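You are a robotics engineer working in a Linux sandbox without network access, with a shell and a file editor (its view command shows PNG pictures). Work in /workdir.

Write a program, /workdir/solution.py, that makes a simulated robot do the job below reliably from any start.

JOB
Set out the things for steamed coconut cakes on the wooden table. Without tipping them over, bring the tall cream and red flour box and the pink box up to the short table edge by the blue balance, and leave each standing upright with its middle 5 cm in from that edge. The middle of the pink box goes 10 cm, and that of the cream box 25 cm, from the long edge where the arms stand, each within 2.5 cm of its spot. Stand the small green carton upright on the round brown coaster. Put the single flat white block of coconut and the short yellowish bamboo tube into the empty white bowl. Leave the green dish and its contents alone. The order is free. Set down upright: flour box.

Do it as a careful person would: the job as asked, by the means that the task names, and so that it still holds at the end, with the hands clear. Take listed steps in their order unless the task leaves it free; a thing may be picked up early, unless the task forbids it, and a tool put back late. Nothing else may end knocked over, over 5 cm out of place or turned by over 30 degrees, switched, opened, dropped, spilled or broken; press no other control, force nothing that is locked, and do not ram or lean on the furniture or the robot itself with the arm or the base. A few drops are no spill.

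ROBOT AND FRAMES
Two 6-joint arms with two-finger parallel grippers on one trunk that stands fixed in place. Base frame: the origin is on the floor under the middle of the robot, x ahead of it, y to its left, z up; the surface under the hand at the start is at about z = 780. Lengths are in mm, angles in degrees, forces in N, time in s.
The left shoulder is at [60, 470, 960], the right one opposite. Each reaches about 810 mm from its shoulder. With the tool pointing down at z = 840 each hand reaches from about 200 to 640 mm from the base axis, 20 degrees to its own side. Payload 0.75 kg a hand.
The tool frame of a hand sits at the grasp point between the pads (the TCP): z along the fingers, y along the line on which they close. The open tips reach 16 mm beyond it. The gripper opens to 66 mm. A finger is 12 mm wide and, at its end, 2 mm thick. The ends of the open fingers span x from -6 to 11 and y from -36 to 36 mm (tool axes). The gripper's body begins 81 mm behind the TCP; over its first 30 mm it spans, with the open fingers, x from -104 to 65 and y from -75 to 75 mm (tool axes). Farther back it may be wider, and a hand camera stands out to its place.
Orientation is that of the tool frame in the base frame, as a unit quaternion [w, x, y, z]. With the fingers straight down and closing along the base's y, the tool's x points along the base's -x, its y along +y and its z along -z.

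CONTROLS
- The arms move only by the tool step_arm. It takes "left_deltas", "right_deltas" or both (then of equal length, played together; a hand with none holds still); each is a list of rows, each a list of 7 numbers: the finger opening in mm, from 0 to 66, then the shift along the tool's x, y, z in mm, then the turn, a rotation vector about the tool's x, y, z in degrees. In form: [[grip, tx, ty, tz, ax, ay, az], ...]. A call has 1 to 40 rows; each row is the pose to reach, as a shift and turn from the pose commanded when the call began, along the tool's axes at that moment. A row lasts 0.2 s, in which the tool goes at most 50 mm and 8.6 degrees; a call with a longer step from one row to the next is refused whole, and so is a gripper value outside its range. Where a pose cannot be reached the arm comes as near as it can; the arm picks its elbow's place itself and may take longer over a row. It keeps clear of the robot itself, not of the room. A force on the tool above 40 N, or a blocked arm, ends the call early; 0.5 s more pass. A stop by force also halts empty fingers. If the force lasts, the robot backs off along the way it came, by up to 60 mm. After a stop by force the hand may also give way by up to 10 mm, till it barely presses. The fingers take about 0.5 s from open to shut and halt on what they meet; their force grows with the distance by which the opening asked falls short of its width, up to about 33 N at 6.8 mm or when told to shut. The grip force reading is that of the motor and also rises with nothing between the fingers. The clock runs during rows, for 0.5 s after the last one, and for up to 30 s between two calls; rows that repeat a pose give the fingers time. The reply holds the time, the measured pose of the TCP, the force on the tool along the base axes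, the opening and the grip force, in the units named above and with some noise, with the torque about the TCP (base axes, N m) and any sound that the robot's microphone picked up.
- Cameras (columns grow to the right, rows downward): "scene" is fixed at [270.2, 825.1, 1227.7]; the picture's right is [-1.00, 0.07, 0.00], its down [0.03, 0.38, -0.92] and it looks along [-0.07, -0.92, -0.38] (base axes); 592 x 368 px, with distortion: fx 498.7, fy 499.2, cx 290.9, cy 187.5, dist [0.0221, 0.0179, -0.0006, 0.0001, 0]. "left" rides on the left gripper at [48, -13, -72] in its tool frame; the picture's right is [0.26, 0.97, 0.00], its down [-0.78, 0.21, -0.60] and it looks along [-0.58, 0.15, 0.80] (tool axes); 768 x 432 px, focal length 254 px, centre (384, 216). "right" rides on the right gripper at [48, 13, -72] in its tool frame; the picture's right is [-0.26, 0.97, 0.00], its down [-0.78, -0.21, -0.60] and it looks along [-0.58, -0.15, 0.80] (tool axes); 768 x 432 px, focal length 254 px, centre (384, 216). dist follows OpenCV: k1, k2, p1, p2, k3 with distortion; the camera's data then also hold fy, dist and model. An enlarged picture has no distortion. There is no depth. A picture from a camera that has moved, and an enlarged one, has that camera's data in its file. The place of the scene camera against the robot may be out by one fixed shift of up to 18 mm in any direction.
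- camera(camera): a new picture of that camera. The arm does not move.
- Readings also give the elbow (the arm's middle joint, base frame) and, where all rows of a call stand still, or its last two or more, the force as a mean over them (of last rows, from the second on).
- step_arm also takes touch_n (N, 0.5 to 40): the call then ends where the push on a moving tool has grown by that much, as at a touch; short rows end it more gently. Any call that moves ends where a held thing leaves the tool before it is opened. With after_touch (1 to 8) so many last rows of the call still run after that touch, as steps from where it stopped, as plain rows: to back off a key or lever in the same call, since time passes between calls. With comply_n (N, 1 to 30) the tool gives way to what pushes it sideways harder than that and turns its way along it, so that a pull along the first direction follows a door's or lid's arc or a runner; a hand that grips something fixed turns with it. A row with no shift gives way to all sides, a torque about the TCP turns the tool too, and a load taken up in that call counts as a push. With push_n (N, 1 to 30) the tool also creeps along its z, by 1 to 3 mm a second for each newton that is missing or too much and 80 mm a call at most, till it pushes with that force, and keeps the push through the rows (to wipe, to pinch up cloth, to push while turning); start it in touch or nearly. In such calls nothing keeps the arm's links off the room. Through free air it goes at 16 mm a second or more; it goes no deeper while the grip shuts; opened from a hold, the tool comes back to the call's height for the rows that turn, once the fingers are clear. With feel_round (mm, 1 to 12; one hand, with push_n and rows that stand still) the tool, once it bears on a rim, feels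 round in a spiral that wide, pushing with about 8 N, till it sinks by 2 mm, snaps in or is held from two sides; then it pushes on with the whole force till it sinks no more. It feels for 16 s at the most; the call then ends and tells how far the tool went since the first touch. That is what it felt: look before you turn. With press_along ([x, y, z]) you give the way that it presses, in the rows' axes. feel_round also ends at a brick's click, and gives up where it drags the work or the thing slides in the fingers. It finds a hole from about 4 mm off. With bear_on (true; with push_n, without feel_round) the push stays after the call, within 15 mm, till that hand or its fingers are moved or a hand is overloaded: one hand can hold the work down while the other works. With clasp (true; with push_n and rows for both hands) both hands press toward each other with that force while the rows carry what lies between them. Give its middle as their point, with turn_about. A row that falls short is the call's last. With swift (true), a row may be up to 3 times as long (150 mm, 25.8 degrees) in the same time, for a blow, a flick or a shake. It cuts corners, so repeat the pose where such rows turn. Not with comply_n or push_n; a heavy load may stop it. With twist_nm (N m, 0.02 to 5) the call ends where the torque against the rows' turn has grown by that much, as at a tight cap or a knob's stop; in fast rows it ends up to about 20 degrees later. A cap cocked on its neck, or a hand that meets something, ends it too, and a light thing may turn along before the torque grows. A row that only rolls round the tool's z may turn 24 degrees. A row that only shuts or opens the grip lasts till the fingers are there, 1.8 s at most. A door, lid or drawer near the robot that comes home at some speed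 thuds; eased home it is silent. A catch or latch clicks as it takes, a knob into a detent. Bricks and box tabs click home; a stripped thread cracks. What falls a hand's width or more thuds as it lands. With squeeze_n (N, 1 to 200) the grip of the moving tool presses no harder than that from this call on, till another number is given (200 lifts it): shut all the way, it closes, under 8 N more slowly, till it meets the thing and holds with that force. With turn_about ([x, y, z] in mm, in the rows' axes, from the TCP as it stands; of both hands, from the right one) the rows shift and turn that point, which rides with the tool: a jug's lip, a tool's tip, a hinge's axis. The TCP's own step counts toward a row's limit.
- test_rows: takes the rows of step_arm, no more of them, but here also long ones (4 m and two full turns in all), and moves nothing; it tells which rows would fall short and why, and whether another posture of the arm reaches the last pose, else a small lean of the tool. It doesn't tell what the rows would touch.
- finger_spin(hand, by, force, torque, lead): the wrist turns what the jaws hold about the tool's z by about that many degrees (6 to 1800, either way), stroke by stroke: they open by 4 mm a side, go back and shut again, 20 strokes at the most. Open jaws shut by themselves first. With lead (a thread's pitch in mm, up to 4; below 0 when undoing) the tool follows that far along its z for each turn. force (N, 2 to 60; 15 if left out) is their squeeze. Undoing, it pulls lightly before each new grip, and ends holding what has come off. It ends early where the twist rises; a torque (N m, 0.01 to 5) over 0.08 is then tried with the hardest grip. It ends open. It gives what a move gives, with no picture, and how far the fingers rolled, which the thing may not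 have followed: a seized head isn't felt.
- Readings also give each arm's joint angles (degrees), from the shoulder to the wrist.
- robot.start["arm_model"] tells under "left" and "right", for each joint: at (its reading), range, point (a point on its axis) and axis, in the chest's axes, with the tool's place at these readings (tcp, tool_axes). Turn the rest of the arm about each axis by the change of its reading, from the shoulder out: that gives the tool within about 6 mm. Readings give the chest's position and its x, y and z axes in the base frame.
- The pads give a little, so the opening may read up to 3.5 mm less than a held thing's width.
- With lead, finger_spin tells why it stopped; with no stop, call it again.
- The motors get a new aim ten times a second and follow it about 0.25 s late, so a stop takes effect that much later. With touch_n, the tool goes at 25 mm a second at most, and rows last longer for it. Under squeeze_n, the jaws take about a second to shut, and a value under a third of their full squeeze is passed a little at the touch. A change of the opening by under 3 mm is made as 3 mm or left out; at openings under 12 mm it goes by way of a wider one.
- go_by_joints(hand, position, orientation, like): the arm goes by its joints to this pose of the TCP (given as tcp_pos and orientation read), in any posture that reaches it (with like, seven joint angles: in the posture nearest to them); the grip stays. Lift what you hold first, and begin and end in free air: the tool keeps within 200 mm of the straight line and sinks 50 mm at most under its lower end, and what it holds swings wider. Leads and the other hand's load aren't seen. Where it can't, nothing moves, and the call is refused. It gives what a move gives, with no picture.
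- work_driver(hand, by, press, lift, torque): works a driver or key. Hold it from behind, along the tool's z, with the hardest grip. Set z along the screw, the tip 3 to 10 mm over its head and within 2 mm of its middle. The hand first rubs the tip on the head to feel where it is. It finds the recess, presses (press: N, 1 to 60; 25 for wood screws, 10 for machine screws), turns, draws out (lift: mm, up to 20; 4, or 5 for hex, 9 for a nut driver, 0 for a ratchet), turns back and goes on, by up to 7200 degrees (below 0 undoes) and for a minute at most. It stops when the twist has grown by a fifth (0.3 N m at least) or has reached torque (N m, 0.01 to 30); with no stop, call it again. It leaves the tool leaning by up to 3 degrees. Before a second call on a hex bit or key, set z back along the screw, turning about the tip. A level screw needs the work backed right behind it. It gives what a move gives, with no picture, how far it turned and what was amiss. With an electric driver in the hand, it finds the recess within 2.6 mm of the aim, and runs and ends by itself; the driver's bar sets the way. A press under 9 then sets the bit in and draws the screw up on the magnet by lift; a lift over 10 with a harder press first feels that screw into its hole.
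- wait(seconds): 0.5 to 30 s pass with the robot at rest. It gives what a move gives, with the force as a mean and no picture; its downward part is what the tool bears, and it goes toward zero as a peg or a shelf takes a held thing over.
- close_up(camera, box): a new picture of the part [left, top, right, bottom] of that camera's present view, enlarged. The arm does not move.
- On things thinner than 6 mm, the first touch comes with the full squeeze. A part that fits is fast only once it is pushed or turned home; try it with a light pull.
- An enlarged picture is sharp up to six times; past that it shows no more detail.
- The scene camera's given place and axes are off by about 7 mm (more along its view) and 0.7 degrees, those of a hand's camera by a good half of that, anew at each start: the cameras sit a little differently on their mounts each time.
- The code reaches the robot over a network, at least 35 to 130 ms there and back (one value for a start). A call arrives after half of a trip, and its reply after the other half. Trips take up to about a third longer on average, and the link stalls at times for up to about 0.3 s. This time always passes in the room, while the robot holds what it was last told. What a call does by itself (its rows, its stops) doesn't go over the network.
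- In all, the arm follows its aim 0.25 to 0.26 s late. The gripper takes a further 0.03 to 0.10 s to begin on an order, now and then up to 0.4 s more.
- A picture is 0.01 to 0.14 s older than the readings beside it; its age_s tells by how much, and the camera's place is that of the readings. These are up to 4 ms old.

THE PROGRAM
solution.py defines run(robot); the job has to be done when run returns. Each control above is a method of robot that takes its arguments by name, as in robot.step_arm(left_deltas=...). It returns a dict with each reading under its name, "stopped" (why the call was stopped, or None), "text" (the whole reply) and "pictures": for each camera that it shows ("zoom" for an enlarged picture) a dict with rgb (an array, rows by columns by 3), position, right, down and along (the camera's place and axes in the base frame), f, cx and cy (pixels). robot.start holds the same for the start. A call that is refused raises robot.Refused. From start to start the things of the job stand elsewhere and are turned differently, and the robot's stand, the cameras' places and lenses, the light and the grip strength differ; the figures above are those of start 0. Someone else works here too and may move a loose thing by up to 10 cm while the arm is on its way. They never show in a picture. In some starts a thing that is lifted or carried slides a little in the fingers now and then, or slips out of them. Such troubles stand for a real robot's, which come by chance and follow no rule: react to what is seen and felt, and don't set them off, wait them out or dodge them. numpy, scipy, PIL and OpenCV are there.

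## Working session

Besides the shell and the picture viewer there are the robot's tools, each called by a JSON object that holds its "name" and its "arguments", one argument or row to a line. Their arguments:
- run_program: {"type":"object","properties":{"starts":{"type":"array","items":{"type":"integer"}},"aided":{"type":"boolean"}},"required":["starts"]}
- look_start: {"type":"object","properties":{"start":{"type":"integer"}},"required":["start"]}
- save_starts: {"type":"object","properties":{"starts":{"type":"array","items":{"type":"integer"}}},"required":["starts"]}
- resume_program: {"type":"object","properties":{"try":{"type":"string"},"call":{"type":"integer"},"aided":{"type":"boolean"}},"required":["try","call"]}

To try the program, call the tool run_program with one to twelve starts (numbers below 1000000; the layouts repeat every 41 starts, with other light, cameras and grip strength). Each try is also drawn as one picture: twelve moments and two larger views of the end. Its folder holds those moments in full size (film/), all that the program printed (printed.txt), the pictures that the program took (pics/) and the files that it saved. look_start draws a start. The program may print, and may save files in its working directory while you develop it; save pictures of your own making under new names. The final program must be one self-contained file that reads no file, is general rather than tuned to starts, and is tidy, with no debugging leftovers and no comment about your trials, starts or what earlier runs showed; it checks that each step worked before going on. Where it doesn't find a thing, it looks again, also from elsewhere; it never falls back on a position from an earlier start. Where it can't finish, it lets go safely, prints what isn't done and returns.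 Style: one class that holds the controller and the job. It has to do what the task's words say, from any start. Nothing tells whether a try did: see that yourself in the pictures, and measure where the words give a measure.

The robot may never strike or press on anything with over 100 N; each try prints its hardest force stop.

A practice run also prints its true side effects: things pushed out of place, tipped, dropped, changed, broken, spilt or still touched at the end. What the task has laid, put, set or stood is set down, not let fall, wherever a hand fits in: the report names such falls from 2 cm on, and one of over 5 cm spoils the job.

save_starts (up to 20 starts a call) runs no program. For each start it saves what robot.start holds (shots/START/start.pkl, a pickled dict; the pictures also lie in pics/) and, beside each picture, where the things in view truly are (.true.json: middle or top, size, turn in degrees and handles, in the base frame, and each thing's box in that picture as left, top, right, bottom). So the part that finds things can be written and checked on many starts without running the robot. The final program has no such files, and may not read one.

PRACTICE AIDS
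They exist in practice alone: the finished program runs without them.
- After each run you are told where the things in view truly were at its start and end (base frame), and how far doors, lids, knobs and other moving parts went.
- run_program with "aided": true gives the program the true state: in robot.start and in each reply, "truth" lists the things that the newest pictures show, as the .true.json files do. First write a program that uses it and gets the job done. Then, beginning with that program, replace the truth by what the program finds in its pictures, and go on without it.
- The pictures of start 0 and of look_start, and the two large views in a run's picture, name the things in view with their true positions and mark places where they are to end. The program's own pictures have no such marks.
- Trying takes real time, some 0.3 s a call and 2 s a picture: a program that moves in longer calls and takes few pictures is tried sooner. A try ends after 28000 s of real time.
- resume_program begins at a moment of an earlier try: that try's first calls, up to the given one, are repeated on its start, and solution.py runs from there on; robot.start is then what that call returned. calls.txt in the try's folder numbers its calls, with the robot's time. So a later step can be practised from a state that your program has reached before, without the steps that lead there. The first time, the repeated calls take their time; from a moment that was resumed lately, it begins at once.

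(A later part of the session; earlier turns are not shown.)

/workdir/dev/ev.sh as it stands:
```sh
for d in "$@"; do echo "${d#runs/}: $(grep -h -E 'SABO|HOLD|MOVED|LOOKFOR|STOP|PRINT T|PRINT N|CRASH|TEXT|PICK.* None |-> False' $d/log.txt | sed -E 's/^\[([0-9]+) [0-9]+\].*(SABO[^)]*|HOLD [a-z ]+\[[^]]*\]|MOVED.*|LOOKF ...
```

{"name": "run_program", "arguments": {
  "starts": [205,206,207,208,209,210,211,212,213,214,215,216]
}}

```text
start 205: the program ran to its end; ended at 267 s after 222 calls; force stops 0; side effects: none; picture: runs/019_start205/film.png
truly, at the start (base frame, mm): jelly powder box middle [407.0, -155.0, 845.0], turned 0.0 degrees; rice flour box middle [555.0, -237.0, 870.0], turned 0.0 degrees; coconut milk carton middle [408.0, -66.0, 835.0], turned 10.0 degrees; coaster middle [284.0, -122.0, 783.0], turned -76.0 degrees; coconut piece middle [245.0, 268.0, 788.0], turned -164.0 degrees; egg bowl middle [369.0, 85.0, 816.0], turned 78.0 degrees; bamboo tube middle [230.0, -26.0, 815.0], turned 12.0 degrees; balance weight plate middle [510.0, -500.0, 861.0], turned to 0.0 degrees (shut 0.0, open 12.0); dumpling middle [390.0, 356.0, 799.0], turned 0.0 degrees; tempeh slice middle [610.0, 170.0, 791.0], turned 0.0 degrees; dumpling middle [323.0, 382.0, 801.0], turned -13.0 degrees; tempeh slice middle [610.0, 206.0, 791.0], turned 0.0 degrees; balance beam middle [620.0, -500.0, 832.0], turned to -0.0 degrees (shut 0.0, open 7.0); tempeh dish middle [610.0, 206.0, 795.0], turned 0.0 degrees
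truly, at the end (base frame, mm): jelly powder box middle [299.0, -299.0, 845.0], turned 0.0 degrees; rice flour box middle [450.0, -299.0, 870.0], turned -1.0 degrees; coconut milk carton middle [284.0, -120.0, 841.0], turned 25.0 degrees; coaster middle [284.0, -122.0, 783.0], turned -76.0 degrees; coconut piece middle [370.0, 85.0, 803.0], turned 166.0 degrees; egg bowl middle [369.0, 85.0, 816.0], turned 78.0 degrees; bamboo tube middle [369.0, 84.0, 846.0], turned 11.0 degrees; dumpling tray middle [370.0, 416.0, 796.0], turned 0.0 degrees; balance weight plate middle [510.0, -500.0, 861.0], turned to 0.0 degrees (shut 0.0, open 12.0)
truly, parts that move: balance weight plate turns from 0 (shut) to 12 (open) degrees: 0 at the start, 0 to 0 on the way, 0 at the end; balance beam turns from 0 (shut) to 7 (open) degrees: -0 at the start, -0 to -0 on the way, -0 at the end; balance goods pan turns from 0 (shut) to 12 (open) degrees: 0 at the start, 0 to 0 on the way, 0 at the end
All is set out.

start 206: the program ran to its end; ended at 258 s after 220 calls; force stops 0; side effects: none; picture: runs/019_start206/film.png
truly, at the start (base frame, mm): jelly powder box middle [279.0, -420.0, 845.0], turned 0.0 degrees; rice flour box middle [472.0, -383.0, 870.0], turned 0.0 degrees; coconut milk carton middle [500.0, -269.0, 835.0], turned -165.0 degrees; coaster middle [354.0, -267.0, 783.0], turned -162.0 degrees; coconut piece middle [248.0, -23.0, 788.0], turned 159.0 degrees; egg bowl middle [391.0, -103.0, 816.0], turned 104.0 degrees; bamboo tube middle [251.0, -85.0, 815.0], turned -2.0 degrees; bread slice middle [370.0, 630.0, 787.0]; dumpling middle [387.0, 286.0, 799.0], turned -28.0 degrees; dumpling middle [324.0, 270.0, 801.0],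 turned 85.0 degrees; dumpling middle [428.0, 236.0, 801.0], turned -22.0 degrees; dumpling tray middle [370.0, 236.0, 796.0], turned 0.0 degrees; coffee bean bowl middle [630.0, 580.0, 811.0], turned 0.0 degrees; dumpling middle [323.0, 202.0, 801.0], turned -13.0 degrees; dumpling middle [390.0, 176.0, 799.0], turned 0.0 degrees; balance weight plate middle [510.0, -600.0, 861.0], turned to 0.0 degrees (shut 0.0, open 12.0)
truly, at the end (base frame, mm): jelly powder box middle [301.0, -398.0, 845.0], turned 0.0 degrees; wooden table top [625.0, 300.0, 780.0], turned 0.0 degrees; rice flour box middle [450.0, -398.0, 870.0], turned 0.0 degrees; coconut milk carton middle [354.0, -267.0, 841.0], turned -165.0 degrees; coaster middle [355.0, -267.0, 783.0], turned -162.0 degrees; coconut piece middle [392.0, -101.0, 803.0], turned 158.0 degrees; egg bowl middle [391.0, -103.0, 816.0], turned 104.0 degrees; bamboo tube middle [392.0, -103.0, 846.0], turned -9.0 degrees; dumpling middle [324.0, 270.0, 801.0], turned 85.0 degrees; dumpling middle [387.0, 286.0, 799.0], turned -28.0 degrees; dumpling middle [323.0, 202.0, 801.0], turned -13.0 degrees; dumpling tray middle [370.0, 236.0, 796.0], turned 0.0 degrees; dumpling middle [390.0, 176.0, 799.0], turned 0.0 degrees; dumpling middle [428.0, 236.0, 801.0], turned -22.0 degrees
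truly, parts that move: balance weight plate turns from 0 (shut) to 12 (open) degrees: 0 at the start, 0 to 0 on the way, 0 at the end; balance beam turns from 0 (shut) to 7 (open) degrees: -0 at the start, -0 to -0 on the way, -0 at the end; balance goods pan turns from 0 (shut) to 12 (open) degrees: 0 at the start, 0 to 0 on the way, 0 at the end
Trouble: the carton has slid in the fingers.
All is set out.

start 207: the program ran to its end; ended at 247 s after 214 calls; force stops 0; side effects: none; picture: runs/019_start207/film.png
truly, at the start (base frame, mm): jelly powder box middle [318.0, -343.0, 845.0], turned 0.0 degrees; wooden table top [675.0, 350.0, 780.0], turned 0.0 degrees; rice flour box middle [554.0, -344.0, 870.0], turned 0.0 degrees; coconut milk carton middle [581.0, -251.0, 835.0], turned 3.0 degrees; coaster middle [346.0, -223.0, 783.0], turned -105.0 degrees; coconut piece middle [296.0, 107.0, 788.0], turned -143.0 degrees; egg bowl middle [465.0, -51.0, 816.0], turned -89.0 degrees; bamboo tube middle [283.0, -38.0, 815.0], turned -172.0 degrees; dumpling middle [437.0, 347.0, 799.0], turned -28.0 degrees; dumpling middle [374.0, 331.0, 801.0], turned 85.0 degrees; dumpling tray middle [420.0, 297.0, 796.0], turned 0.0 degrees; dumpling middle [478.0, 297.0, 801.0], turned -22.0 degrees; dumpling middle [373.0, 263.0, 801.0], turned -13.0 degrees; balance weight plate middle [560.0, -550.0, 861.0], turned to 0.0 degrees (shut 0.0, open 12.0); bread slice middle [420.0, 680.0, 787.0]; dumpling middle [440.0, 237.0, 799.0], turned 0.0 degrees
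truly, at the end (base frame, mm): jelly powder box middle [351.0, -349.0, 845.0], turned 0.0 degrees; wooden table top [675.0, 350.0, 780.0], turned 0.0 degrees; rice flour box middle [500.0, -349.0, 870.0], turned 0.0 degrees; coconut milk carton middle [347.0, -223.0, 841.0], turned -12.0 degrees; coaster middle [346.0, -223.0, 783.0], turned -105.0 degrees; coconut piece middle [467.0, -51.0, 803.0], turned -142.0 degrees; egg bowl middle [465.0, -51.0, 816.0], turned -89.0 degrees; bamboo tube middle [466.0, -50.0, 846.0], turned -179.0 degrees; dumpling middle [374.0, 331.0, 801.0], turned 85.0 degrees; dumpling middle [373.0, 263.0, 801.0], turned -13.0 degrees; dumpling middle [437.0, 347.0, 799.0], turned -28.0 degrees; dumpling tray middle [420.0, 297.0, 796.0], turned 0.0 degrees; dumpling middle [440.0, 237.0, 799.0], turned 0.0 degrees; dumpling middle [478.0, 297.0, 801.0], turned -22.0 degrees
truly, parts that move: balance weight plate turns from 0 (shut) to 12 (open) degrees: 0 at the start, 0 to 0 on the way, 0 at the end; balance beam turns from 0 (shut) to 7 (open) degrees: -0 at the start, -0 to -0 on the way, -0 at the end; balance goods pan turns from 0 (shut) to 12 (open) degrees: 0 at the start, 0 to 0 on the way, 0 at the end
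All is set out.

start 208: the program ran to its end; ended at 265 s after 227 calls; force stops 0; side effects: none; picture: runs/019_start208/film.png
truly, at the start (base frame, mm): jelly powder box middle [380.0, -328.0, 845.0], turned 0.0 degrees; rice flour box middle [537.0, -164.0, 870.0], turned 0.0 degrees; coconut milk carton middle [631.0, -87.0, 835.0], turned 174.0 degrees; coaster middle [326.0, -126.0, 783.0], turned 85.0 degrees; coconut piece middle [284.0, 225.0, 788.0], turned 61.0 degrees; egg bowl middle [465.0, 70.0, 816.0], turned 90.0 degrees; bamboo tube middle [281.0, 130.0, 815.0], turned 14.0 degrees; dumpling middle [440.0, 352.0, 799.0], turned 0.0 degrees; dumpling middle [373.0, 378.0, 801.0], turned -13.0 degrees; tempeh slice middle [660.0, 166.0, 791.0], turned 0.0 degrees; tempeh slice middle [660.0, 202.0, 791.0], turned 0.0 degrees; tempeh dish middle [660.0, 202.0, 795.0], turned 0.0 degrees; dumpling tray middle [420.0, 412.0, 796.0], turned 0.0 degrees; tempeh slice middle [660.0, 238.0, 791.0], turned 0.0 degrees; dumpling middle [478.0, 412.0, 801.0], turned -22.0 degrees; dumpling middle [374.0, 446.0, 801.0], turned 85.0 degrees
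truly, at the end (base frame, mm): jelly powder box middle [346.0, -300.0, 845.0], turned 0.0 degrees; rice flour box middle [496.0, -299.0, 870.0], turned 0.0 degrees; coconut milk carton middle [327.0, -127.0, 841.0], turned -155.0 degrees; coaster middle [326.0, -126.0, 783.0], turned 84.0 degrees; coconut piece middle [467.0, 66.0, 803.0], turned 92.0 degrees; egg bowl middle [465.0, 70.0, 816.0], turned 90.0 degrees; bamboo tube middle [466.0, 68.0, 846.0], turned 14.0 degrees; dumpling tray middle [420.0, 412.0, 796.0], turned 0.0 degrees; balance weight plate middle [560.0, -500.0, 861.0], turned to 0.0 degrees (shut 0.0, open 12.0)
truly, parts that move: balance weight plate turns from 0 (shut) to 12 (open) degrees: 0 at the start, 0 to 0 on the way, 0 at the end; balance beam turns from 0 (shut) to 7 (open) degrees: -0 at the start, -0 to -0 on the way, -0 at the end; balance goods pan turns from 0 (shut) to 12 (open) degrees: 0 at the start, 0 to 0 on the way, 0 at the end
All is set out.

start 209: the program ran to its end; ended at 262 s after 224 calls; force stops 0; side effects: none; picture: runs/019_start209/film.png
truly, at the start (base frame, mm): jelly powder box middle [323.0, -384.0, 845.0], turned 0.0 degrees; wooden table top [625.0, 300.0, 780.0], turned 0.0 degrees; rice flour box middle [544.0, -419.0, 870.0], turned 0.0 degrees; coconut milk carton middle [517.0, -170.0, 835.0], turned -72.0 degrees; coaster middle [276.0, -218.0, 783.0], turned 28.0 degrees; coconut piece middle [250.0, 41.0, 788.0], turned -163.0 degrees; egg bowl middle [440.0, -43.0, 816.0], turned 0.0 degrees; bamboo tube middle [392.0, -159.0, 815.0], turned 158.0 degrees; dumpling middle [387.0, 337.0, 799.0], turned -28.0 degrees; dumpling middle [324.0, 321.0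, 801.0], turned 85.0 degrees; bread slice middle [370.0, 630.0, 787.0]; dumpling middle [428.0, 287.0, 801.0], turned -22.0 degrees; dumpling tray middle [370.0, 287.0, 796.0], turned 0.0 degrees; balance weight plate middle [510.0, -600.0, 861.0], turned to 0.0 degrees (shut 0.0, open 12.0); dumpling middle [323.0, 253.0, 801.0], turned -13.0 degrees; dumpling middle [390.0, 227.0, 799.0], turned 0.0 degrees
truly, at the end (base frame, mm): jelly powder box middle [300.0, -399.0, 845.0], turned 0.0 degrees; wooden table top [625.0, 300.0, 780.0], turned 0.0 degrees; rice flour box middle [449.0, -400.0, 870.0], turned 0.0 degrees; coconut milk carton middle [276.0, -217.0, 841.0], turned -102.0 degrees; coaster middle [276.0, -218.0, 783.0], turned 28.0 degrees; egg bowl middle [440.0, -43.0, 816.0], turned 0.0 degrees; bamboo tube middle [442.0, -42.0, 846.0], turned 163.0 degrees; dumpling middle [324.0, 321.0, 801.0], turned 85.0 degrees; dumpling middle [323.0, 253.0, 801.0], turned -13.0 degrees; dumpling middle [387.0, 337.0, 799.0], turned -28.0 degrees; dumpling tray middle [370.0, 287.0, 796.0], turned 0.0 degrees; dumpling middle [390.0, 227.0, 799.0], turned 0.0 degrees; dumpling middle [428.0, 287.0, 801.0], turned -22.0 degrees
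truly, parts that move: balance weight plate turns from 0 (shut) to 12 (open) degrees: 0 at the start, 0 to 0 on the way, 0 at the end; balance beam turns from 0 (shut) to 7 (open) degrees: -0 at the start, -0 to -0 on the way, -0 at the end; balance goods pan turns from 0 (shut) to 12 (open) degrees: 0 at the start, 0 to 0 on the way, 0 at the end
All is set out.

start 210: the program ran to its end; ended at 293 s after 237 calls; force stops 0; side effects: none; picture: runs/019_start210/film.png
truly, at the start (base frame, mm): jelly powder box middle [255.0, -273.0, 845.0], turned 0.0 degrees; wooden table top [625.0, 350.0, 780.0], turned 0.0 degrees; rice flour box middle [416.0, -252.0, 870.0], turned 0.0 degrees; coconut milk carton middle [464.0, -176.0, 835.0], turned -86.0 degrees; coaster middle [287.0, -165.0, 783.0], turned 4.0 degrees; coconut piece middle [369.0, 133.0, 788.0], turned -26.0 degrees; egg bowl middle [430.0, -38.0, 816.0], turned 87.0 degrees; bamboo tube middle [288.0, 70.0, 815.0], turned -80.0 degrees; dumpling middle [387.0, 350.0, 799.0], turned -28.0 degrees; dumpling middle [324.0, 334.0, 801.0], turned 85.0 degrees; dumpling middle [428.0, 300.0, 801.0], turned -22.0 degrees; dumpling tray middle [370.0, 300.0, 796.0], turned 0.0 degrees; dumpling middle [323.0, 266.0, 801.0], turned -13.0 degrees; bread slice middle [370.0, 680.0, 787.0]; dumpling middle [390.0, 240.0, 799.0], turned 0.0 degrees; coffee bean bowl middle [630.0, 630.0, 811.0], turned 0.0 degrees
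truly, at the end (base frame, mm): jelly powder box middle [300.0, -348.0, 845.0], turned 0.0 degrees; wooden table top [625.0, 350.0, 780.0], turned 0.0 degrees; rice flour box middle [448.0, -350.0, 870.0], turned 0.0 degrees; coconut milk carton middle [288.0, -164.0, 841.0], turned -102.0 degrees; coaster middle [287.0, -165.0, 783.0], turned 4.0 degrees; coconut piece middle [431.0, -39.0, 803.0], turned 94.0 degrees; egg bowl middle [430.0, -38.0, 816.0], turned 87.0 degrees; bamboo tube middle [431.0, -37.0, 846.0], turned -70.0 degrees; dumpling middle [324.0, 334.0, 801.0], turned 85.0 degrees; dumpling middle [323.0, 266.0, 801.0], turned -13.0 degrees; dumpling middle [387.0, 350.0, 799.0], turned -28.0 degrees; dumpling tray middle [370.0, 300.0, 796.0], turned 0.0 degrees; dumpling middle [390.0, 240.0, 799.0], turned 0.0 degrees; dumpling middle [428.0, 300.0, 801.0], turned -22.0 degrees; balance weight plate middle [510.0, -550.0, 861.0], turned to 0.0 degrees (shut 0.0, open 12.0)
truly, parts that move: balance weight plate turns from 0 (shut) to 12 (open) degrees: 0 at the start, 0 to 0 on the way, 0 at the end; balance beam turns from 0 (shut) to 7 (open) degrees: -0 at the start, -0 to -0 on the way, -0 at the end; balance goods pan turns from 0 (shut) to 12 (open) degrees: 0 at the start, 0 to 0 on the way, 0 at the end
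All is set out.

start 211: the program ran to its end; ended at 280 s after 229 calls; force stops 0; side effects: none; picture: runs/019_start211/film.png
truly, at the start (base frame, mm): jelly powder box middle [330.0, -147.0, 845.0], turned 0.0 degrees; wooden table top [625.0, 350.0, 780.0], turned 0.0 degrees; rice flour box middle [490.0, -323.0, 870.0], turned 0.0 degrees; coconut milk carton middle [523.0, -246.0, 835.0], turned -53.0 degrees; coaster middle [476.0, -129.0, 783.0], turned 156.0 degrees; coconut piece middle [271.0, 204.0, 788.0], turned -158.0 degrees; egg bowl middle [425.0, 28.0, 816.0], turned -84.0 degrees; bamboo tube middle [231.0, 136.0, 815.0], turned -79.0 degrees; dumpling middle [390.0, 316.0, 799.0], turned 0.0 degrees; dumpling middle [323.0, 342.0, 801.0], turned -13.0 degrees; tempeh slice middle [610.0, 130.0, 791.0], turned 0.0 degrees; tempeh slice middle [610.0, 166.0, 791.0], turned 0.0 degrees; balance weight plate middle [510.0, -550.0, 861.0], turned to 0.0 degrees (shut 0.0, open 12.0); tempeh dish middle [610.0, 166.0, 795.0], turned 0.0 degrees; dumpling tray middle [370.0, 376.0, 796.0], turned 0.0 degrees; tempeh slice middle [610.0, 202.0, 791.0], turned 0.0 degrees
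truly, at the end (base frame, mm): jelly powder box middle [302.0, -349.0, 845.0], turned 0.0 degrees; wooden table top [625.0, 350.0, 780.0], turned 0.0 degrees; rice flour box middle [449.0, -350.0, 870.0], turned 0.0 degrees; coconut milk carton middle [477.0, -128.0, 841.0], turned 7.0 degrees; coaster middle [477.0, -129.0, 783.0], turned 156.0 degrees; coconut piece middle [425.0, 29.0, 803.0], turned 177.0 degrees; egg bowl middle [425.0, 28.0, 816.0], turned -84.0 degrees; bamboo tube middle [426.0, 27.0, 846.0], turned -90.0 degrees; dumpling middle [323.0, 342.0, 801.0], turned -13.0 degrees; dumpling middle [390.0, 316.0, 799.0], turned 0.0 degrees; dumpling tray middle [370.0, 376.0, 796.0], turned 0.0 degrees; balance weight plate middle [510.0, -550.0, 861.0], turned to 0.0 degrees (shut 0.0, open 12.0)
truly, parts that move: balance weight plate turns from 0 (shut) to 12 (open) degrees: 0 at the start, 0 to 0 on the way, 0 at the end; balance beam turns from 0 (shut) to 7 (open) degrees: -0 at the start, -0 to -0 on the way, -0 at the end; balance goods pan turns from 0 (shut) to 12 (open) degrees: 0 at the start, 0 to 0 on the way, 0 at the end
Trouble: something has been moved.
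All is set out.

start 212: the program ran to its end; ended at 578 s after 474 calls; force stops 27, the hardest at 58 N; side effects: none; picture: runs/019_start212/film.png
truly, at the start (base frame, mm): jelly powder box middle [317.0, -278.0, 845.0], turned 0.0 degrees; wooden table top [625.0, 400.0, 780.0], turned 0.0 degrees; rice flour box middle [499.0, -197.0, 870.0], turned 0.0 degrees; coconut milk carton middle [536.0, -46.0, 835.0], turned 173.0 degrees; coaster middle [339.0, -118.0, 783.0], turned 30.0 degrees; coconut piece middle [292.0, 262.0, 788.0], turned 104.0 degrees; egg bowl middle [440.0, 107.0, 816.0], turned 0.0 degrees; bamboo tube middle [307.0, 136.0, 815.0], turned -93.0 degrees; tempeh slice middle [610.0, 191.0, 791.0], turned 0.0 degrees; tempeh slice middle [610.0, 227.0, 791.0], turned 0.0 degrees; tempeh dish middle [610.0, 227.0, 795.0], turned 0.0 degrees; dumpling middle [390.0, 377.0, 799.0], turned 0.0 degrees; tempeh slice middle [610.0, 263.0, 791.0], turned 0.0 degrees; dumpling middle [323.0, 403.0, 801.0], turned -13.0 degrees; balance weight plate middle [510.0, -500.0, 861.0], turned to 0.0 degrees (shut 0.0, open 12.0)
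truly, at the end (base frame, mm): jelly powder box middle [300.0, -299.0, 845.0], turned 0.0 degrees; wooden table top [625.0, 400.0, 780.0], turned 0.0 degrees; rice flour box middle [449.0, -299.0, 870.0], turned 0.0 degrees; coconut milk carton middle [337.0, -118.0, 841.0], turned -158.0 degrees; coaster middle [339.0, -118.0, 783.0], turned 30.0 degrees; coconut piece middle [292.0, 262.0, 788.0], turned 104.0 degrees; egg bowl middle [440.0, 107.0, 816.0], turned 0.0 degrees; bamboo tube middle [307.0, 136.0, 815.0], turned -93.0 degrees; dumpling middle [323.0, 403.0, 801.0], turned -13.0 degrees; dumpling middle [390.0, 377.0, 799.0], turned 0.0 degrees; dumpling middle [324.0, 471.0, 801.0], turned 85.0 degrees; dumpling tray middle [370.0, 437.0, 796.0], turned 0.0 degrees; dumpling middle [387.0, 487.0, 799.0], turned -28.0 degrees; dumpling middle [428.0, 437.0, 801.0], turned -22.0 degrees; balance weight plate middle [510.0, -500.0, 861.0], turned to 0.0 degrees (shut 0.0, open 12.0)
truly, parts that move: balance weight plate turns from 0 (shut) to 12 (open) degrees: 0 at the start, 0 to 0 on the way, 0 at the end; balance beam turns from 0 (shut) to 7 (open) degrees: -0 at the start, -0 to -0 on the way, -0 at the end; balance goods pan turns from 0 (shut) to 12 (open) degrees: 0 at the start, 0 to 0 on the way, 0 at the end
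 the tool passed its limit at 40 N (the readings are from after the stop); the commanded pose is now the measured one.
Trouble: the left arm has stopped: stopped in row 1 (left hand): the force on the tool passed its limit at 44 N (the readings are from after the stop); the commanded pose is now the measured one.
Trouble: the left arm has stopped: stopped in row 1 (left hand): the force on the tool passed its limit at 43 N (the readings are from after the stop); the commanded pose is now the measured one.
Trouble: the left arm has stopped: stopped in row 1 (left hand): the force on the tool passed its limit at 40 N (the readings are from after the stop); the commanded pose is now the measured one.
Trouble: the left arm has stopped: stopped in row 1 (left hand): the force on the tool passed its limit at 55 N (the readings are from after the stop); the commanded pose is now the measured one.
Trouble: the left arm has stopped: stopped in row 1 (left hand): the force on the tool passed its limit at 41 N (the readings are from after the stop); the commanded pose is now the measured one.
Trouble: the left arm has stopped: stopped in row 1 (left hand): the force on the tool passed its limit at 47 N (the readings are from after the stop); the commanded pose is now the measured one.
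Trouble: the left arm has stopped: stopped in row 1 (left hand): the force on the tool passed its limit at 46 N (the readings are from after the stop); the commanded pose is now the measured one.
Trouble: the left arm has stopped: stopped in row 1 (left hand): the force on the tool passed its limit at 40 N (the readings are from after the stop); the commanded pose is now the measured one.
Trouble: the left arm has stopped: stopped in row 1 (left hand): the force on the tool passed its limit at 45 N (the readings are from after the stop); the commanded pose is now the measured one.
Trouble: the left arm has stopped: stopped in row 1 (left hand): the force on the tool passed its limit at 43 N (the readings are from after the stop); the commanded pose is now the measured one.
Trouble: the left arm has stopped: stopped in row 1 (left hand): the force on the tool passed its limit at 47 N (the readings are from after the stop); the commanded pose is now the measured one.
Trouble: the left arm has stopped: stopped in row 1 (left hand): the force on the tool passed its limit at 58 N (the readings are from after the stop); the commanded pose is now the measured one.
Not in place: coconut, tube.

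start 213: the program ran to its end; ended at 272 s after 228 calls; force stops 0; side effects: none; picture: runs/019_start213/film.png
truly, at the start (base frame, mm): jelly powder box middle [405.0, -362.0, 845.0], turned 0.0 degrees; wooden table top [625.0, 300.0, 780.0], turned 0.0 degrees; rice flour box middle [555.0, -374.0, 870.0], turned 0.0 degrees; coconut milk carton middle [577.0, -306.0, 835.0], turned -26.0 degrees; coaster middle [370.0, -275.0, 783.0], turned 0.0 degrees; coconut piece middle [323.0, 83.0, 788.0], turned 7.0 degrees; egg bowl middle [397.0, -123.0, 816.0], turned -81.0 degrees; bamboo tube middle [226.0, -31.0, 815.0], turned -135.0 degrees; bread slice middle [370.0, 630.0, 787.0]; dumpling middle [387.0, 285.0, 799.0], turned -28.0 degrees; dumpling middle [324.0, 269.0, 801.0], turned 85.0 degrees; dumpling middle [428.0, 235.0, 801.0], turned -22.0 degrees; dumpling tray middle [370.0, 235.0, 796.0], turned 0.0 degrees; coffee bean bowl middle [630.0, 580.0, 811.0], turned 0.0 degrees; dumpling middle [323.0, 201.0, 801.0], turned -13.0 degrees; balance weight plate middle [510.0, -600.0, 861.0], turned to 0.0 degrees (shut 0.0, open 12.0)
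truly, at the end (base frame, mm): jelly powder box middle [301.0, -398.0, 845.0], turned 0.0 degrees; wooden table top [625.0, 300.0, 780.0], turned 0.0 degrees; rice flour box middle [450.0, -400.0, 870.0], turned 0.0 degrees; coconut milk carton middle [371.0, -275.0, 841.0], turned -10.0 degrees; coaster middle [369.0, -275.0, 783.0], turned 0.0 degrees; coconut piece middle [398.0, -121.0, 803.0], turned -8.0 degrees; egg bowl middle [397.0, -123.0, 816.0], turned -81.0 degrees; bamboo tube middle [397.0, -122.0, 846.0], turned -148.0 degrees; dumpling middle [324.0, 269.0, 801.0], turned 85.0 degrees; dumpling middle [387.0, 285.0, 799.0], turned -28.0 degrees; dumpling middle [323.0, 201.0, 801.0], turned -13.0 degrees; dumpling tray middle [370.0, 235.0, 796.0], turned 0.0 degrees; dumpling middle [390.0, 175.0, 799.0], turned 0.0 degrees; dumpling middle [428.0, 235.0, 801.0], turned -22.0 degrees
truly, parts that move: balance weight plate turns from 0 (shut) to 12 (open) degrees: 0 at the start, 0 to 0 on the way, 0 at the end; balance beam turns from 0 (shut) to 7 (open) degrees: -0 at the start, -0 to -0 on the way, -0 at the end; balance goods pan turns from 0 (shut) to 12 (open) degrees: 0 at the start, 0 to 0 on the way, 0 at the end
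All is set out.

start 214: the program ran to its end; ended at 243 s after 198 calls; force stops 0; side effects: none; picture: runs/019_start214/film.png
truly, at the start (base frame, mm): jelly powder box middle [251.0, -427.0, 845.0], turned 0.0 degrees; rice flour box middle [441.0, -358.0, 870.0], turned 0.0 degrees; coconut milk carton middle [511.0, -168.0, 835.0], turned 84.0 degrees; coaster middle [355.0, -206.0, 783.0], turned 161.0 degrees; coconut piece middle [289.0, 60.0, 788.0], turned 5.0 degrees; egg bowl middle [440.0, -38.0, 816.0], turned 0.0 degrees; bamboo tube middle [320.0, -24.0, 815.0], turned -129.0 degrees; dumpling middle [387.0, 342.0, 799.0], turned -28.0 degrees; balance weight plate middle [510.0, -600.0, 861.0], turned to 0.0 degrees (shut 0.0, open 12.0); dumpling middle [324.0, 326.0, 801.0], turned 85.0 degrees; bread slice middle [370.0, 630.0, 787.0]; dumpling middle [428.0, 292.0, 801.0], turned -22.0 degrees; dumpling tray middle [370.0, 292.0, 796.0], turned 0.0 degrees; dumpling middle [323.0, 258.0, 801.0], turned -13.0 degrees; dumpling middle [390.0, 232.0, 799.0], turned 0.0 degrees; coffee bean bowl middle [630.0, 580.0, 811.0], turned 0.0 degrees
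truly, at the end (base frame, mm): jelly powder box middle [300.0, -400.0, 845.0], turned 0.0 degrees; wooden table top [625.0, 300.0, 780.0], turned 0.0 degrees; rice flour box middle [449.0, -401.0, 870.0], turned 0.0 degrees; coconut milk carton middle [356.0, -205.0, 841.0], turned 69.0 degrees; coaster middle [356.0, -205.0, 783.0], turned 160.0 degrees; coconut piece middle [439.0, -39.0, 803.0], turned 20.0 degrees; egg bowl middle [440.0, -39.0, 816.0], turned 0.0 degrees; bamboo tube middle [440.0, -39.0, 846.0], turned -113.0 degrees; dumpling middle [324.0, 326.0, 801.0], turned 85.0 degrees; dumpling middle [323.0, 258.0, 801.0], turned -13.0 degrees; dumpling middle [387.0, 342.0, 799.0], turned -28.0 degrees; dumpling tray middle [370.0, 292.0, 796.0], turned 0.0 degrees; dumpling middle [390.0, 232.0, 799.0], turned 0.0 degrees; dumpling middle [428.0, 292.0, 801.0], turned -22.0 degrees
truly, parts that move: balance weight plate turns from 0 (shut) to 12 (open) degrees: 0 at the start, 0 to 0 on the way, 0 at the end; balance beam turns from 0 (shut) to 7 (open) degrees: -0 at the start, -0 to -0 on the way, -0 at the end; balance goods pan turns from 0 (shut) to 12 (open) degrees: 0 at the start, 0 to 0 on the way, 0 at the end
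All is set out.

start 215: the program ran to its end; ended at 302 s after 255 calls; force stops 0; side effects: none; picture: runs/019_start215/film.png
truly, at the start (base frame, mm): jelly powder box middle [318.0, -254.0, 845.0], turned 0.0 degrees; rice flour box middle [455.0, -128.0, 870.0], turned 0.0 degrees; coconut milk carton middle [476.0, -54.0, 835.0], turned -153.0 degrees; coaster middle [248.0, -7.0, 783.0], turned -2.0 degrees; coconut piece middle [319.0, 257.0, 788.0], turned -134.0 degrees; egg bowl middle [387.0, 100.0, 816.0], turned 0.0 degrees; bamboo tube middle [246.0, 79.0, 815.0], turned -5.0 degrees; balance weight plate middle [510.0, -550.0, 861.0], turned to 0.0 degrees (shut 0.0, open 12.0); tempeh slice middle [557.0, 184.0, 791.0], turned 0.0 degrees; balance beam middle [620.0, -550.0, 832.0], turned to -0.0 degrees (shut 0.0, open 7.0); tempeh slice middle [557.0, 220.0, 791.0], turned 0.0 degrees; dumpling middle [337.0, 370.0, 799.0], turned 0.0 degrees; tempeh dish middle [557.0, 220.0, 795.0], turned 0.0 degrees
truly, at the end (base frame, mm): jelly powder box middle [301.0, -348.0, 845.0], turned 0.0 degrees; wooden table top [625.0, 350.0, 780.0], turned 0.0 degrees; rice flour box middle [450.0, -347.0, 870.0], turned 0.0 degrees; coconut milk carton middle [249.0, -6.0, 841.0], turned -138.0 degrees; coaster middle [248.0, -6.0, 783.0], turned -3.0 degrees; coconut piece middle [386.0, 100.0, 803.0], turned -87.0 degrees; egg bowl middle [387.0, 100.0, 816.0], turned 0.0 degrees; bamboo tube middle [388.0, 99.0, 846.0], turned 15.0 degrees; dumpling middle [337.0, 370.0, 799.0], turned 0.0 degrees; dumpling tray middle [317.0, 430.0, 796.0], turned 0.0 degrees; balance weight plate middle [510.0, -550.0, 861.0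], turned to 0.0 degrees (shut 0.0, open 12.0)
truly, parts that move: balance weight plate turns from 0 (shut) to 12 (open) degrees: 0 at the start, 0 to 0 on the way, 0 at the end; balance beam turns from 0 (shut) to 7 (open) degrees: -0 at the start, -0 to -0 on the way, -0 at the end; balance goods pan turns from 0 (shut) to 12 (open) degrees: 0 at the start, 0 to 0 on the way, 0 at the end
Trouble: the left arm has stopped: stopped in row 3 (left hand): the held thing left the tool; the commanded pose is now the measured one.
Trouble: the tube cannot be set down as planned.
All is set out.

start 216: the program ran to its end; ended at 296 s after 242 calls; force stops 0; side effects: none; picture: runs/019_start216/film.png
truly, at the start (base frame, mm): jelly powder box middle [379.0, -295.0, 845.0], turned 0.0 degrees; wooden table top [625.0, 300.0, 780.0], turned 0.0 degrees; rice flour box middle [523.0, -357.0, 870.0], turned 0.0 degrees; coconut milk carton middle [545.0, -189.0, 835.0], turned -132.0 degrees; coaster middle [350.0, -151.0, 783.0], turned 12.0 degrees; coconut piece middle [343.0, 146.0, 788.0], turned -2.0 degrees; egg bowl middle [519.0, 50.0, 816.0], turned 0.0 degrees; bamboo tube middle [401.0, -6.0, 815.0], turned 117.0 degrees; dumpling middle [402.0, 346.0, 801.0], turned -13.0 degrees; dumpling middle [469.0, 320.0, 799.0], turned 0.0 degrees
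truly, at the end (base frame, mm): jelly powder box middle [300.0, -399.0, 845.0], turned 0.0 degrees; wooden table top [625.0, 300.0, 780.0], turned 0.0 degrees; rice flour box middle [450.0, -399.0, 870.0], turned 0.0 degrees; coconut milk carton middle [351.0, -151.0, 841.0], turned -104.0 degrees; coaster middle [351.0, -151.0, 783.0], turned 12.0 degrees; coconut piece middle [515.0, 52.0, 803.0], turned -32.0 degrees; egg bowl middle [519.0, 50.0, 816.0], turned 0.0 degrees; bamboo tube middle [521.0, 48.0, 846.0], turned 95.0 degrees; dumpling middle [402.0, 346.0, 801.0], turned -13.0 degrees; dumpling middle [403.0, 414.0, 801.0], turned 85.0 degrees; dumpling middle [469.0, 320.0, 799.0], turned 0.0 degrees; dumpling tray middle [449.0, 380.0, 796.0], turned 0.0 degrees; dumpling middle [466.0, 430.0, 799.0], turned -28.0 degrees; dumpling middle [507.0, 380.0, 801.0], turned -22.0 degrees
truly, parts that move: balance weight plate turns from 0 (shut) to 12 (open) degrees: 0 at the start, 0 to 0 on the way, 0 at the end; balance beam turns from 0 (shut) to 7 (open) degrees: -0 at the start, -0 to -0 on the way, -0 at the end; balance goods pan turns from 0 (shut) to 12 (open) degrees: 0 at the start, 0 to 0 on the way, 0 at the end; tea urn tap turns from 0 (shut) to 55 (open) degrees: -0 at the start, -0 to -0 on the way, -0 at the end
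Trouble: the pink box has slid in the fingers.
All is set out.
```

```bash
cd /workdir && sh dev/ev.sh runs/019_* ; grep -n -m3 STOP runs/019_start212/log.txt; n=$(grep -n -m1 STOP runs/019_start212/log.txt | cut -d: -f1); sed -n "$((n-25)),$((n+25))p" runs/019_start212/log.txt | cut -c1-260
```

```text
019_start205: 47 HOLD pink box [-2.3 0. 3.3]; 0.91 0.97 
019_start206: 97 HOLD carton [ 6.3 0. 16.5];97 MOVED ['carton'];97 PRINT Trouble: the carton has slid in the fingers.; 0.91 0.97 
019_start207:  0.9 0.9 
019_start208: 107 HOLD carton [-0.6 0. -2.1]; 0.9 0.91 
019_start209: 193 MOVED ['tray'];215 LOOKFOR tray; 0.89 0.96 
019_start210: 217 HOLD tube [-2.1 0. -0.6]; 0.9 0.96 
019_start211: 142 MOVED ['coconut'];142 PRINT Trouble: something has been moved.;142 LOOKFOR coconut; 0.91 0.98 
019_start212: 145 STOP stopped in row 1 (left hand): the force;145 PRINT Trouble: the left arm has stopped: stopped in row 1 (left hand): the force on the tool passed its limit at 40 N (the readings are from after the stop); the commanded pose is now the measured one.;158 STOP stopped in row 1 (left hand): the force;158 PRINT Trouble: the left arm has stopped: stopped in row 1 (left hand): the force on the tool passed its limit at 46 N (the readings are from after the stop); the commanded pose is now the measured one.;171 STOP stopped in row 1 (left hand): the force;171 PRINT Trouble: the left arm has stopp 
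019_start213: 75 HOLD flour box [-0.5 -0. 3.6];109 HOLD carton [ 0.3 0. -1.4];132 MOVED ['coaster'];132 LOOKFOR coaster;204 HOLD tube [-2. 0. -0.2]; 0.88 0.97 
019_start214:  0.9 0.96 
019_start215: 26 LOOKFOR coconut;203 STOP stopped in row 3 (left hand): the held ;203 PRINT Trouble: the left arm has stopped: stopped in row 3 (left hand): the held thing left the tool; the commanded pose is now the measured one.;205 HOLD tube [-3.6 -1.5 5.5];205 PRINT Trouble: the tube cannot be set down as planned.; 0.9 0.97 
019_start216: 41 HOLD pink box [ 7.4 0.1 20.3];41 MOVED ['pink box'];41 PRINT Trouble: the pink box has slid in the fingers.;128 HOLD carton [-1.1 -0. -1.6];131 HOLD carton [3.2 0. 5.7];176 HOLD coconut [-1. 0. 10.1];176 MOVED ['coconut']; 0.84 0.97 
53:[145 175] STOP stopped in row 1 (left hand): the force on the tool passed its limit at 40 N (the readings are from after the stop); the commanded pose is now the measured one
60:[158 190] STOP stopped in row 1 (left hand): the force on the tool passed its limit at 46 N (the readings are from after the stop); the commanded pose is now the measured one
67:[171 206] STOP stopped in row 1 (left hand): the force on the tool passed its limit at 47 N (the readings are from after the stop); the commanded pose is now the measured one
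[72 92]   look r [ 497.2 -197.9  951.4   -0.    10.1] res [ 0.3 -0.3 -0.2 -0.  -0.1 -0.1] | None  | held  w53.8 |  
[75 94]   look r [ 470.5 -248.6  952.6    0.1    9.6] res [ 0.3  0.1 -0.1 -0.2 -0.1  0.2] | table  | held  w53.8 |  
[78 97]   look r [ 446.2 -297.7  956.7    0.    10.1] res [ 0.4 -0.1 -0.  -0.2 -0.1  0.1] | table  | held  w53.8 |  
[86 104]   lowered [ 0.4 -0.3 -0.5 -0.1  0.5] [1.8, 0.3, 9.8]
[87 106]   grip 66.0 -> 66.0 0.0 [ 446.7 -298.6  930.7   -0.1   10.6]
[89 109]   grip 66.0 -> 66.0 0.1 [ 430.3 -299.9 1023.9   -0.    10.7]
[91 110]   look r [ 430.  -299.4 1025.2   -0.1   10.7] res [ 0.   0.3  0.7 -0.1 -0.   0.1] | flour box   | flou0.8:0.96 
[91 110] PICK carton right [529.5 -44.1 863.4  -8.2  35. ] -> [ 332.3 -119.2  869.6   21.8   35. ] coaster w35.0 c5
[94 114]   look r [ 451.5 -167.6  985.1   -4.    23. ] res [ 0.4  0.8 -0.4 -0.1 -0.1 -0. ] | carton   | cart0.9:0.90 dish0.3:0.67 
[97 118]   look r [472.  -30.2 945.1  -8.5  35.4] res [ 0.7  0.1 -0.9  0.1  0.   0.1] | carton   | cart1.0:0.92 
[100 120]   look r [492.9 -39.6 916.4  -7.6  35.3] res [ 0.4  0.3 -0.7  0.1  0.   0. ] | carton   | cart0.9:0.97 
[103 126]   grip 0 -> 34.8 12.2 [534.1 -43.9 864.1  -6.5  34.9]
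[106 129]   look r [533.6 -43.8 883.8  -6.5  34.9] res [-0.1  0.2 -0.7  0.1 -0.1 -0. ] | None  | held  w34.8 | dish0.2:0.65 
[109 133]   look r [457.3 -66.5 883.    5.6  34.9] res [ 0.5  0.2 -1.4  0.  -0.1  0.1] | coaster  | held  w34.8 |  
[112 136]   look r [389.5 -91.3 893.4  17.   34.9] res [ 0.2  0.4 -1.4 -0.   0.1 -0. ] | coaster  | held  w34.8 |  
[115 139]   look r [ 333.3 -119.6  900.1   22.    34.9] res [ 0.3 -0.1 -0.8  0.   0.  -0.1] | coaster  | held  w34.8 | coas0.2:0.83 
[124 147]   lowered [ 0.3  1.4 -1.2  0.1 -0. ] [0.6, -0.6, -0.8]
[125 148]   grip 51.0 -> 50.8 0.1 [ 333.  -117.   869.    21.7   34.7]
[127 152]   grip 66.0 -> 65.8 0.1 [ 277.8 -139.5  953.8   21.8   35. ]
[129 153]   look r [ 277.1 -139.4  954.    21.7   35.2] res [-0.4  0.1 -0.5 -0.  -0.1 -0.2] | carton   | cart0.9:0.92 coas0.4:0.62 
[129 153] PICK coconut left [288.2 263.2 800.4 -76.2   5. ] -> [437.2 109.1 815.5 -76.2   5. ] bowl w40.0 c10
[133 162]   look l [ 244.3  313.6 1031.9  -24.8   -1. ] res [-0.6  0.1  0.7  0.  -0.  -0.1] | coconut   | coco1.0:0.88 
[136 165]   look l [264.  290.8 936.9 -54.    2.4] res [-1.  -0.   0.5  0.1 -0.  -0.1] | coconut   | coco1.0:0.84 coas0.4:0.69 
[139 168]   look l [287.5 268.1 857.3 -76.3   4.8] res [-0.7  0.7 -0.2  0.1  0.1 -0. ] | coconut   | coco1.0:0.90 coas0.4:0.51 
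[142 171]   look l [286.8 266.1 822.3 -76.2   5.1] res [-0.4  0.3 -0.3  0.  -0.  -0.1] | coconut   | coco1.0:0.76 
[145 175] STOP stopped in row 1 (left hand): the force on the tool passed its limit at 40 N (the readings are from after the stop); the commanded pose is now the measured one
[145 175] PRINT Trouble: the left arm has stopped: stopped in row 1 (left hand): the force on the tool passed its limit at 40 N (the readings are from after the stop); the commanded pose is now the measured one.
[147 178]   grip 66.0 -> 66.0 0.1 [287.9 271.8 857.7 -76.1   4. ]
[149 179]   look l [288.4 271.9 858.3 -76.    4. ] res [-0.   0.3  0.   0.   0.1  0. ] | coconut   | coco1.0:0.89 coas0.4:0.65 
[149 179] PICK coconut left [288.4 264.2 800.3 -76.    0. ] -> [437.5 108.4 815.5 -76.    0. ] bowl w40.0 c10
[152 184]   look l [289.5 264.1 860.1 -76.   -0.3] res [-0.1 -0.1 -0.1  0.  -0.  -0. ] | coconut   | coco1.0:0.89 
[155 187]   look l [289.3 263.7 825.9 -76.1  -0.6] res [-0.4 -0.2  0.4  0.1 -0.  -0.1] | coconut   | coco1.0:0.85 
[158 190] STOP stopped in row 1 (left hand): the force on the tool passed its limit at 46 N (the readings are from after the stop); the commanded pose is now the measured one
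[158 190] PRINT Trouble: the left arm has stopped: stopped in row 1 (left hand): the force on the tool passed its limit at 46 N (the readings are from after the stop); the commanded pose is now the measured one.
[160 193]   grip 66.0 -> 66.0 0.0 [286.  263.9 858.9 -76.3   0.4]
[162 194]   look l [286.8 263.7 858.9 -76.2   0.6] res [-0.1  0.   0.1  0.   0.  -0.1] | coconut   | coco1.0:0.89 
[162 194] PICK coconut left [288.4 264.3 800.1 -76.    5. ] -> [437.3 109.1 815.5 -76.    5. ] bowl w40.0 c10
[165 200]   look l [288.8 268.9 860.  -75.7   5.2] res [-0.3  0.5 -0.2  0.   0.   0.1] | coconut   | dish0.2:0.60 coco1.0:0.89 
[168 203]   look l [290.1 267.1 825.2 -76.2   5.1] res [-0.1  0.1 -0.2  0.1 -0.1 -0.1] | coconut   | coco1.0:0.77 
[171 206] STOP stopped in row 1 (left hand): the force on the tool passed its limit at 47 N (the readings are from after the stop); the commanded pose is now the measured one
[171 206] PRINT Trouble: the left arm has stopped: stopped in row 1 (left hand): the force on the tool passed its limit at 47 N (the readings are from after the stop); the commanded pose is now the measured one.
[173 209]   grip 66.0 -> 66.0 0.1 [287.1 268.5 859.1 -76.4   4.9]
[175 210]   look l [287.7 268.8 859.8 -76.    5.1] res [-0.1  0.2 -0.3 -0.   0.   0. ] | coconut   | dish0.2:0.58 coco1.0:0.90 coas0.4:0.67 
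[175 210] PICK coconut left [288.2 264.8 800.  -76.    5. ] -> [437.3 109.1 815.5 -76.    5. ] bowl w40.0 c10
[178 216]   look l [285.6 270.9 858.8 -75.7   4.9] res [-0.1  0.4 -0.3  0.   0.   0. ] | coconut   | coco1.0:0.90 
[181 219]   look l [287.1 266.8 825.  -75.9   5. ] res [-0.3  0.1 -0.4  0.  -0.  -0.1] | coconut   | coco1.0:0.77 
[184 223] STOP stopped in row 1 (left hand): the force on the tool passed its limit at 50 N (the readings are from after the stop); the commanded pose is now the measured one
[184 223] PRINT Trouble: the left arm has stopped: stopped in row 1 (left hand): the force on the tool passed its limit at 50 N (the readings are from after the stop); the commanded pose is now the measured one.
[186 226]   grip 66.0 -> 66.0 0.1 [288.3 268.2 859.5 -76.3   5. ]
[188 227]   look l [288.7 268.4 860.1 -76.1   5. ] res [-0.1  0.2 -0.2  0.1 -0.   0. ] | coconut   | dish0.2:0.61 coco1.0:0.90 
[188 227] PICK coconut left [288.4 264.1 800.  -76.    0. ] -> [437.5 108.4 815.5 -76.    0. ] bowl w40.0 c10
```

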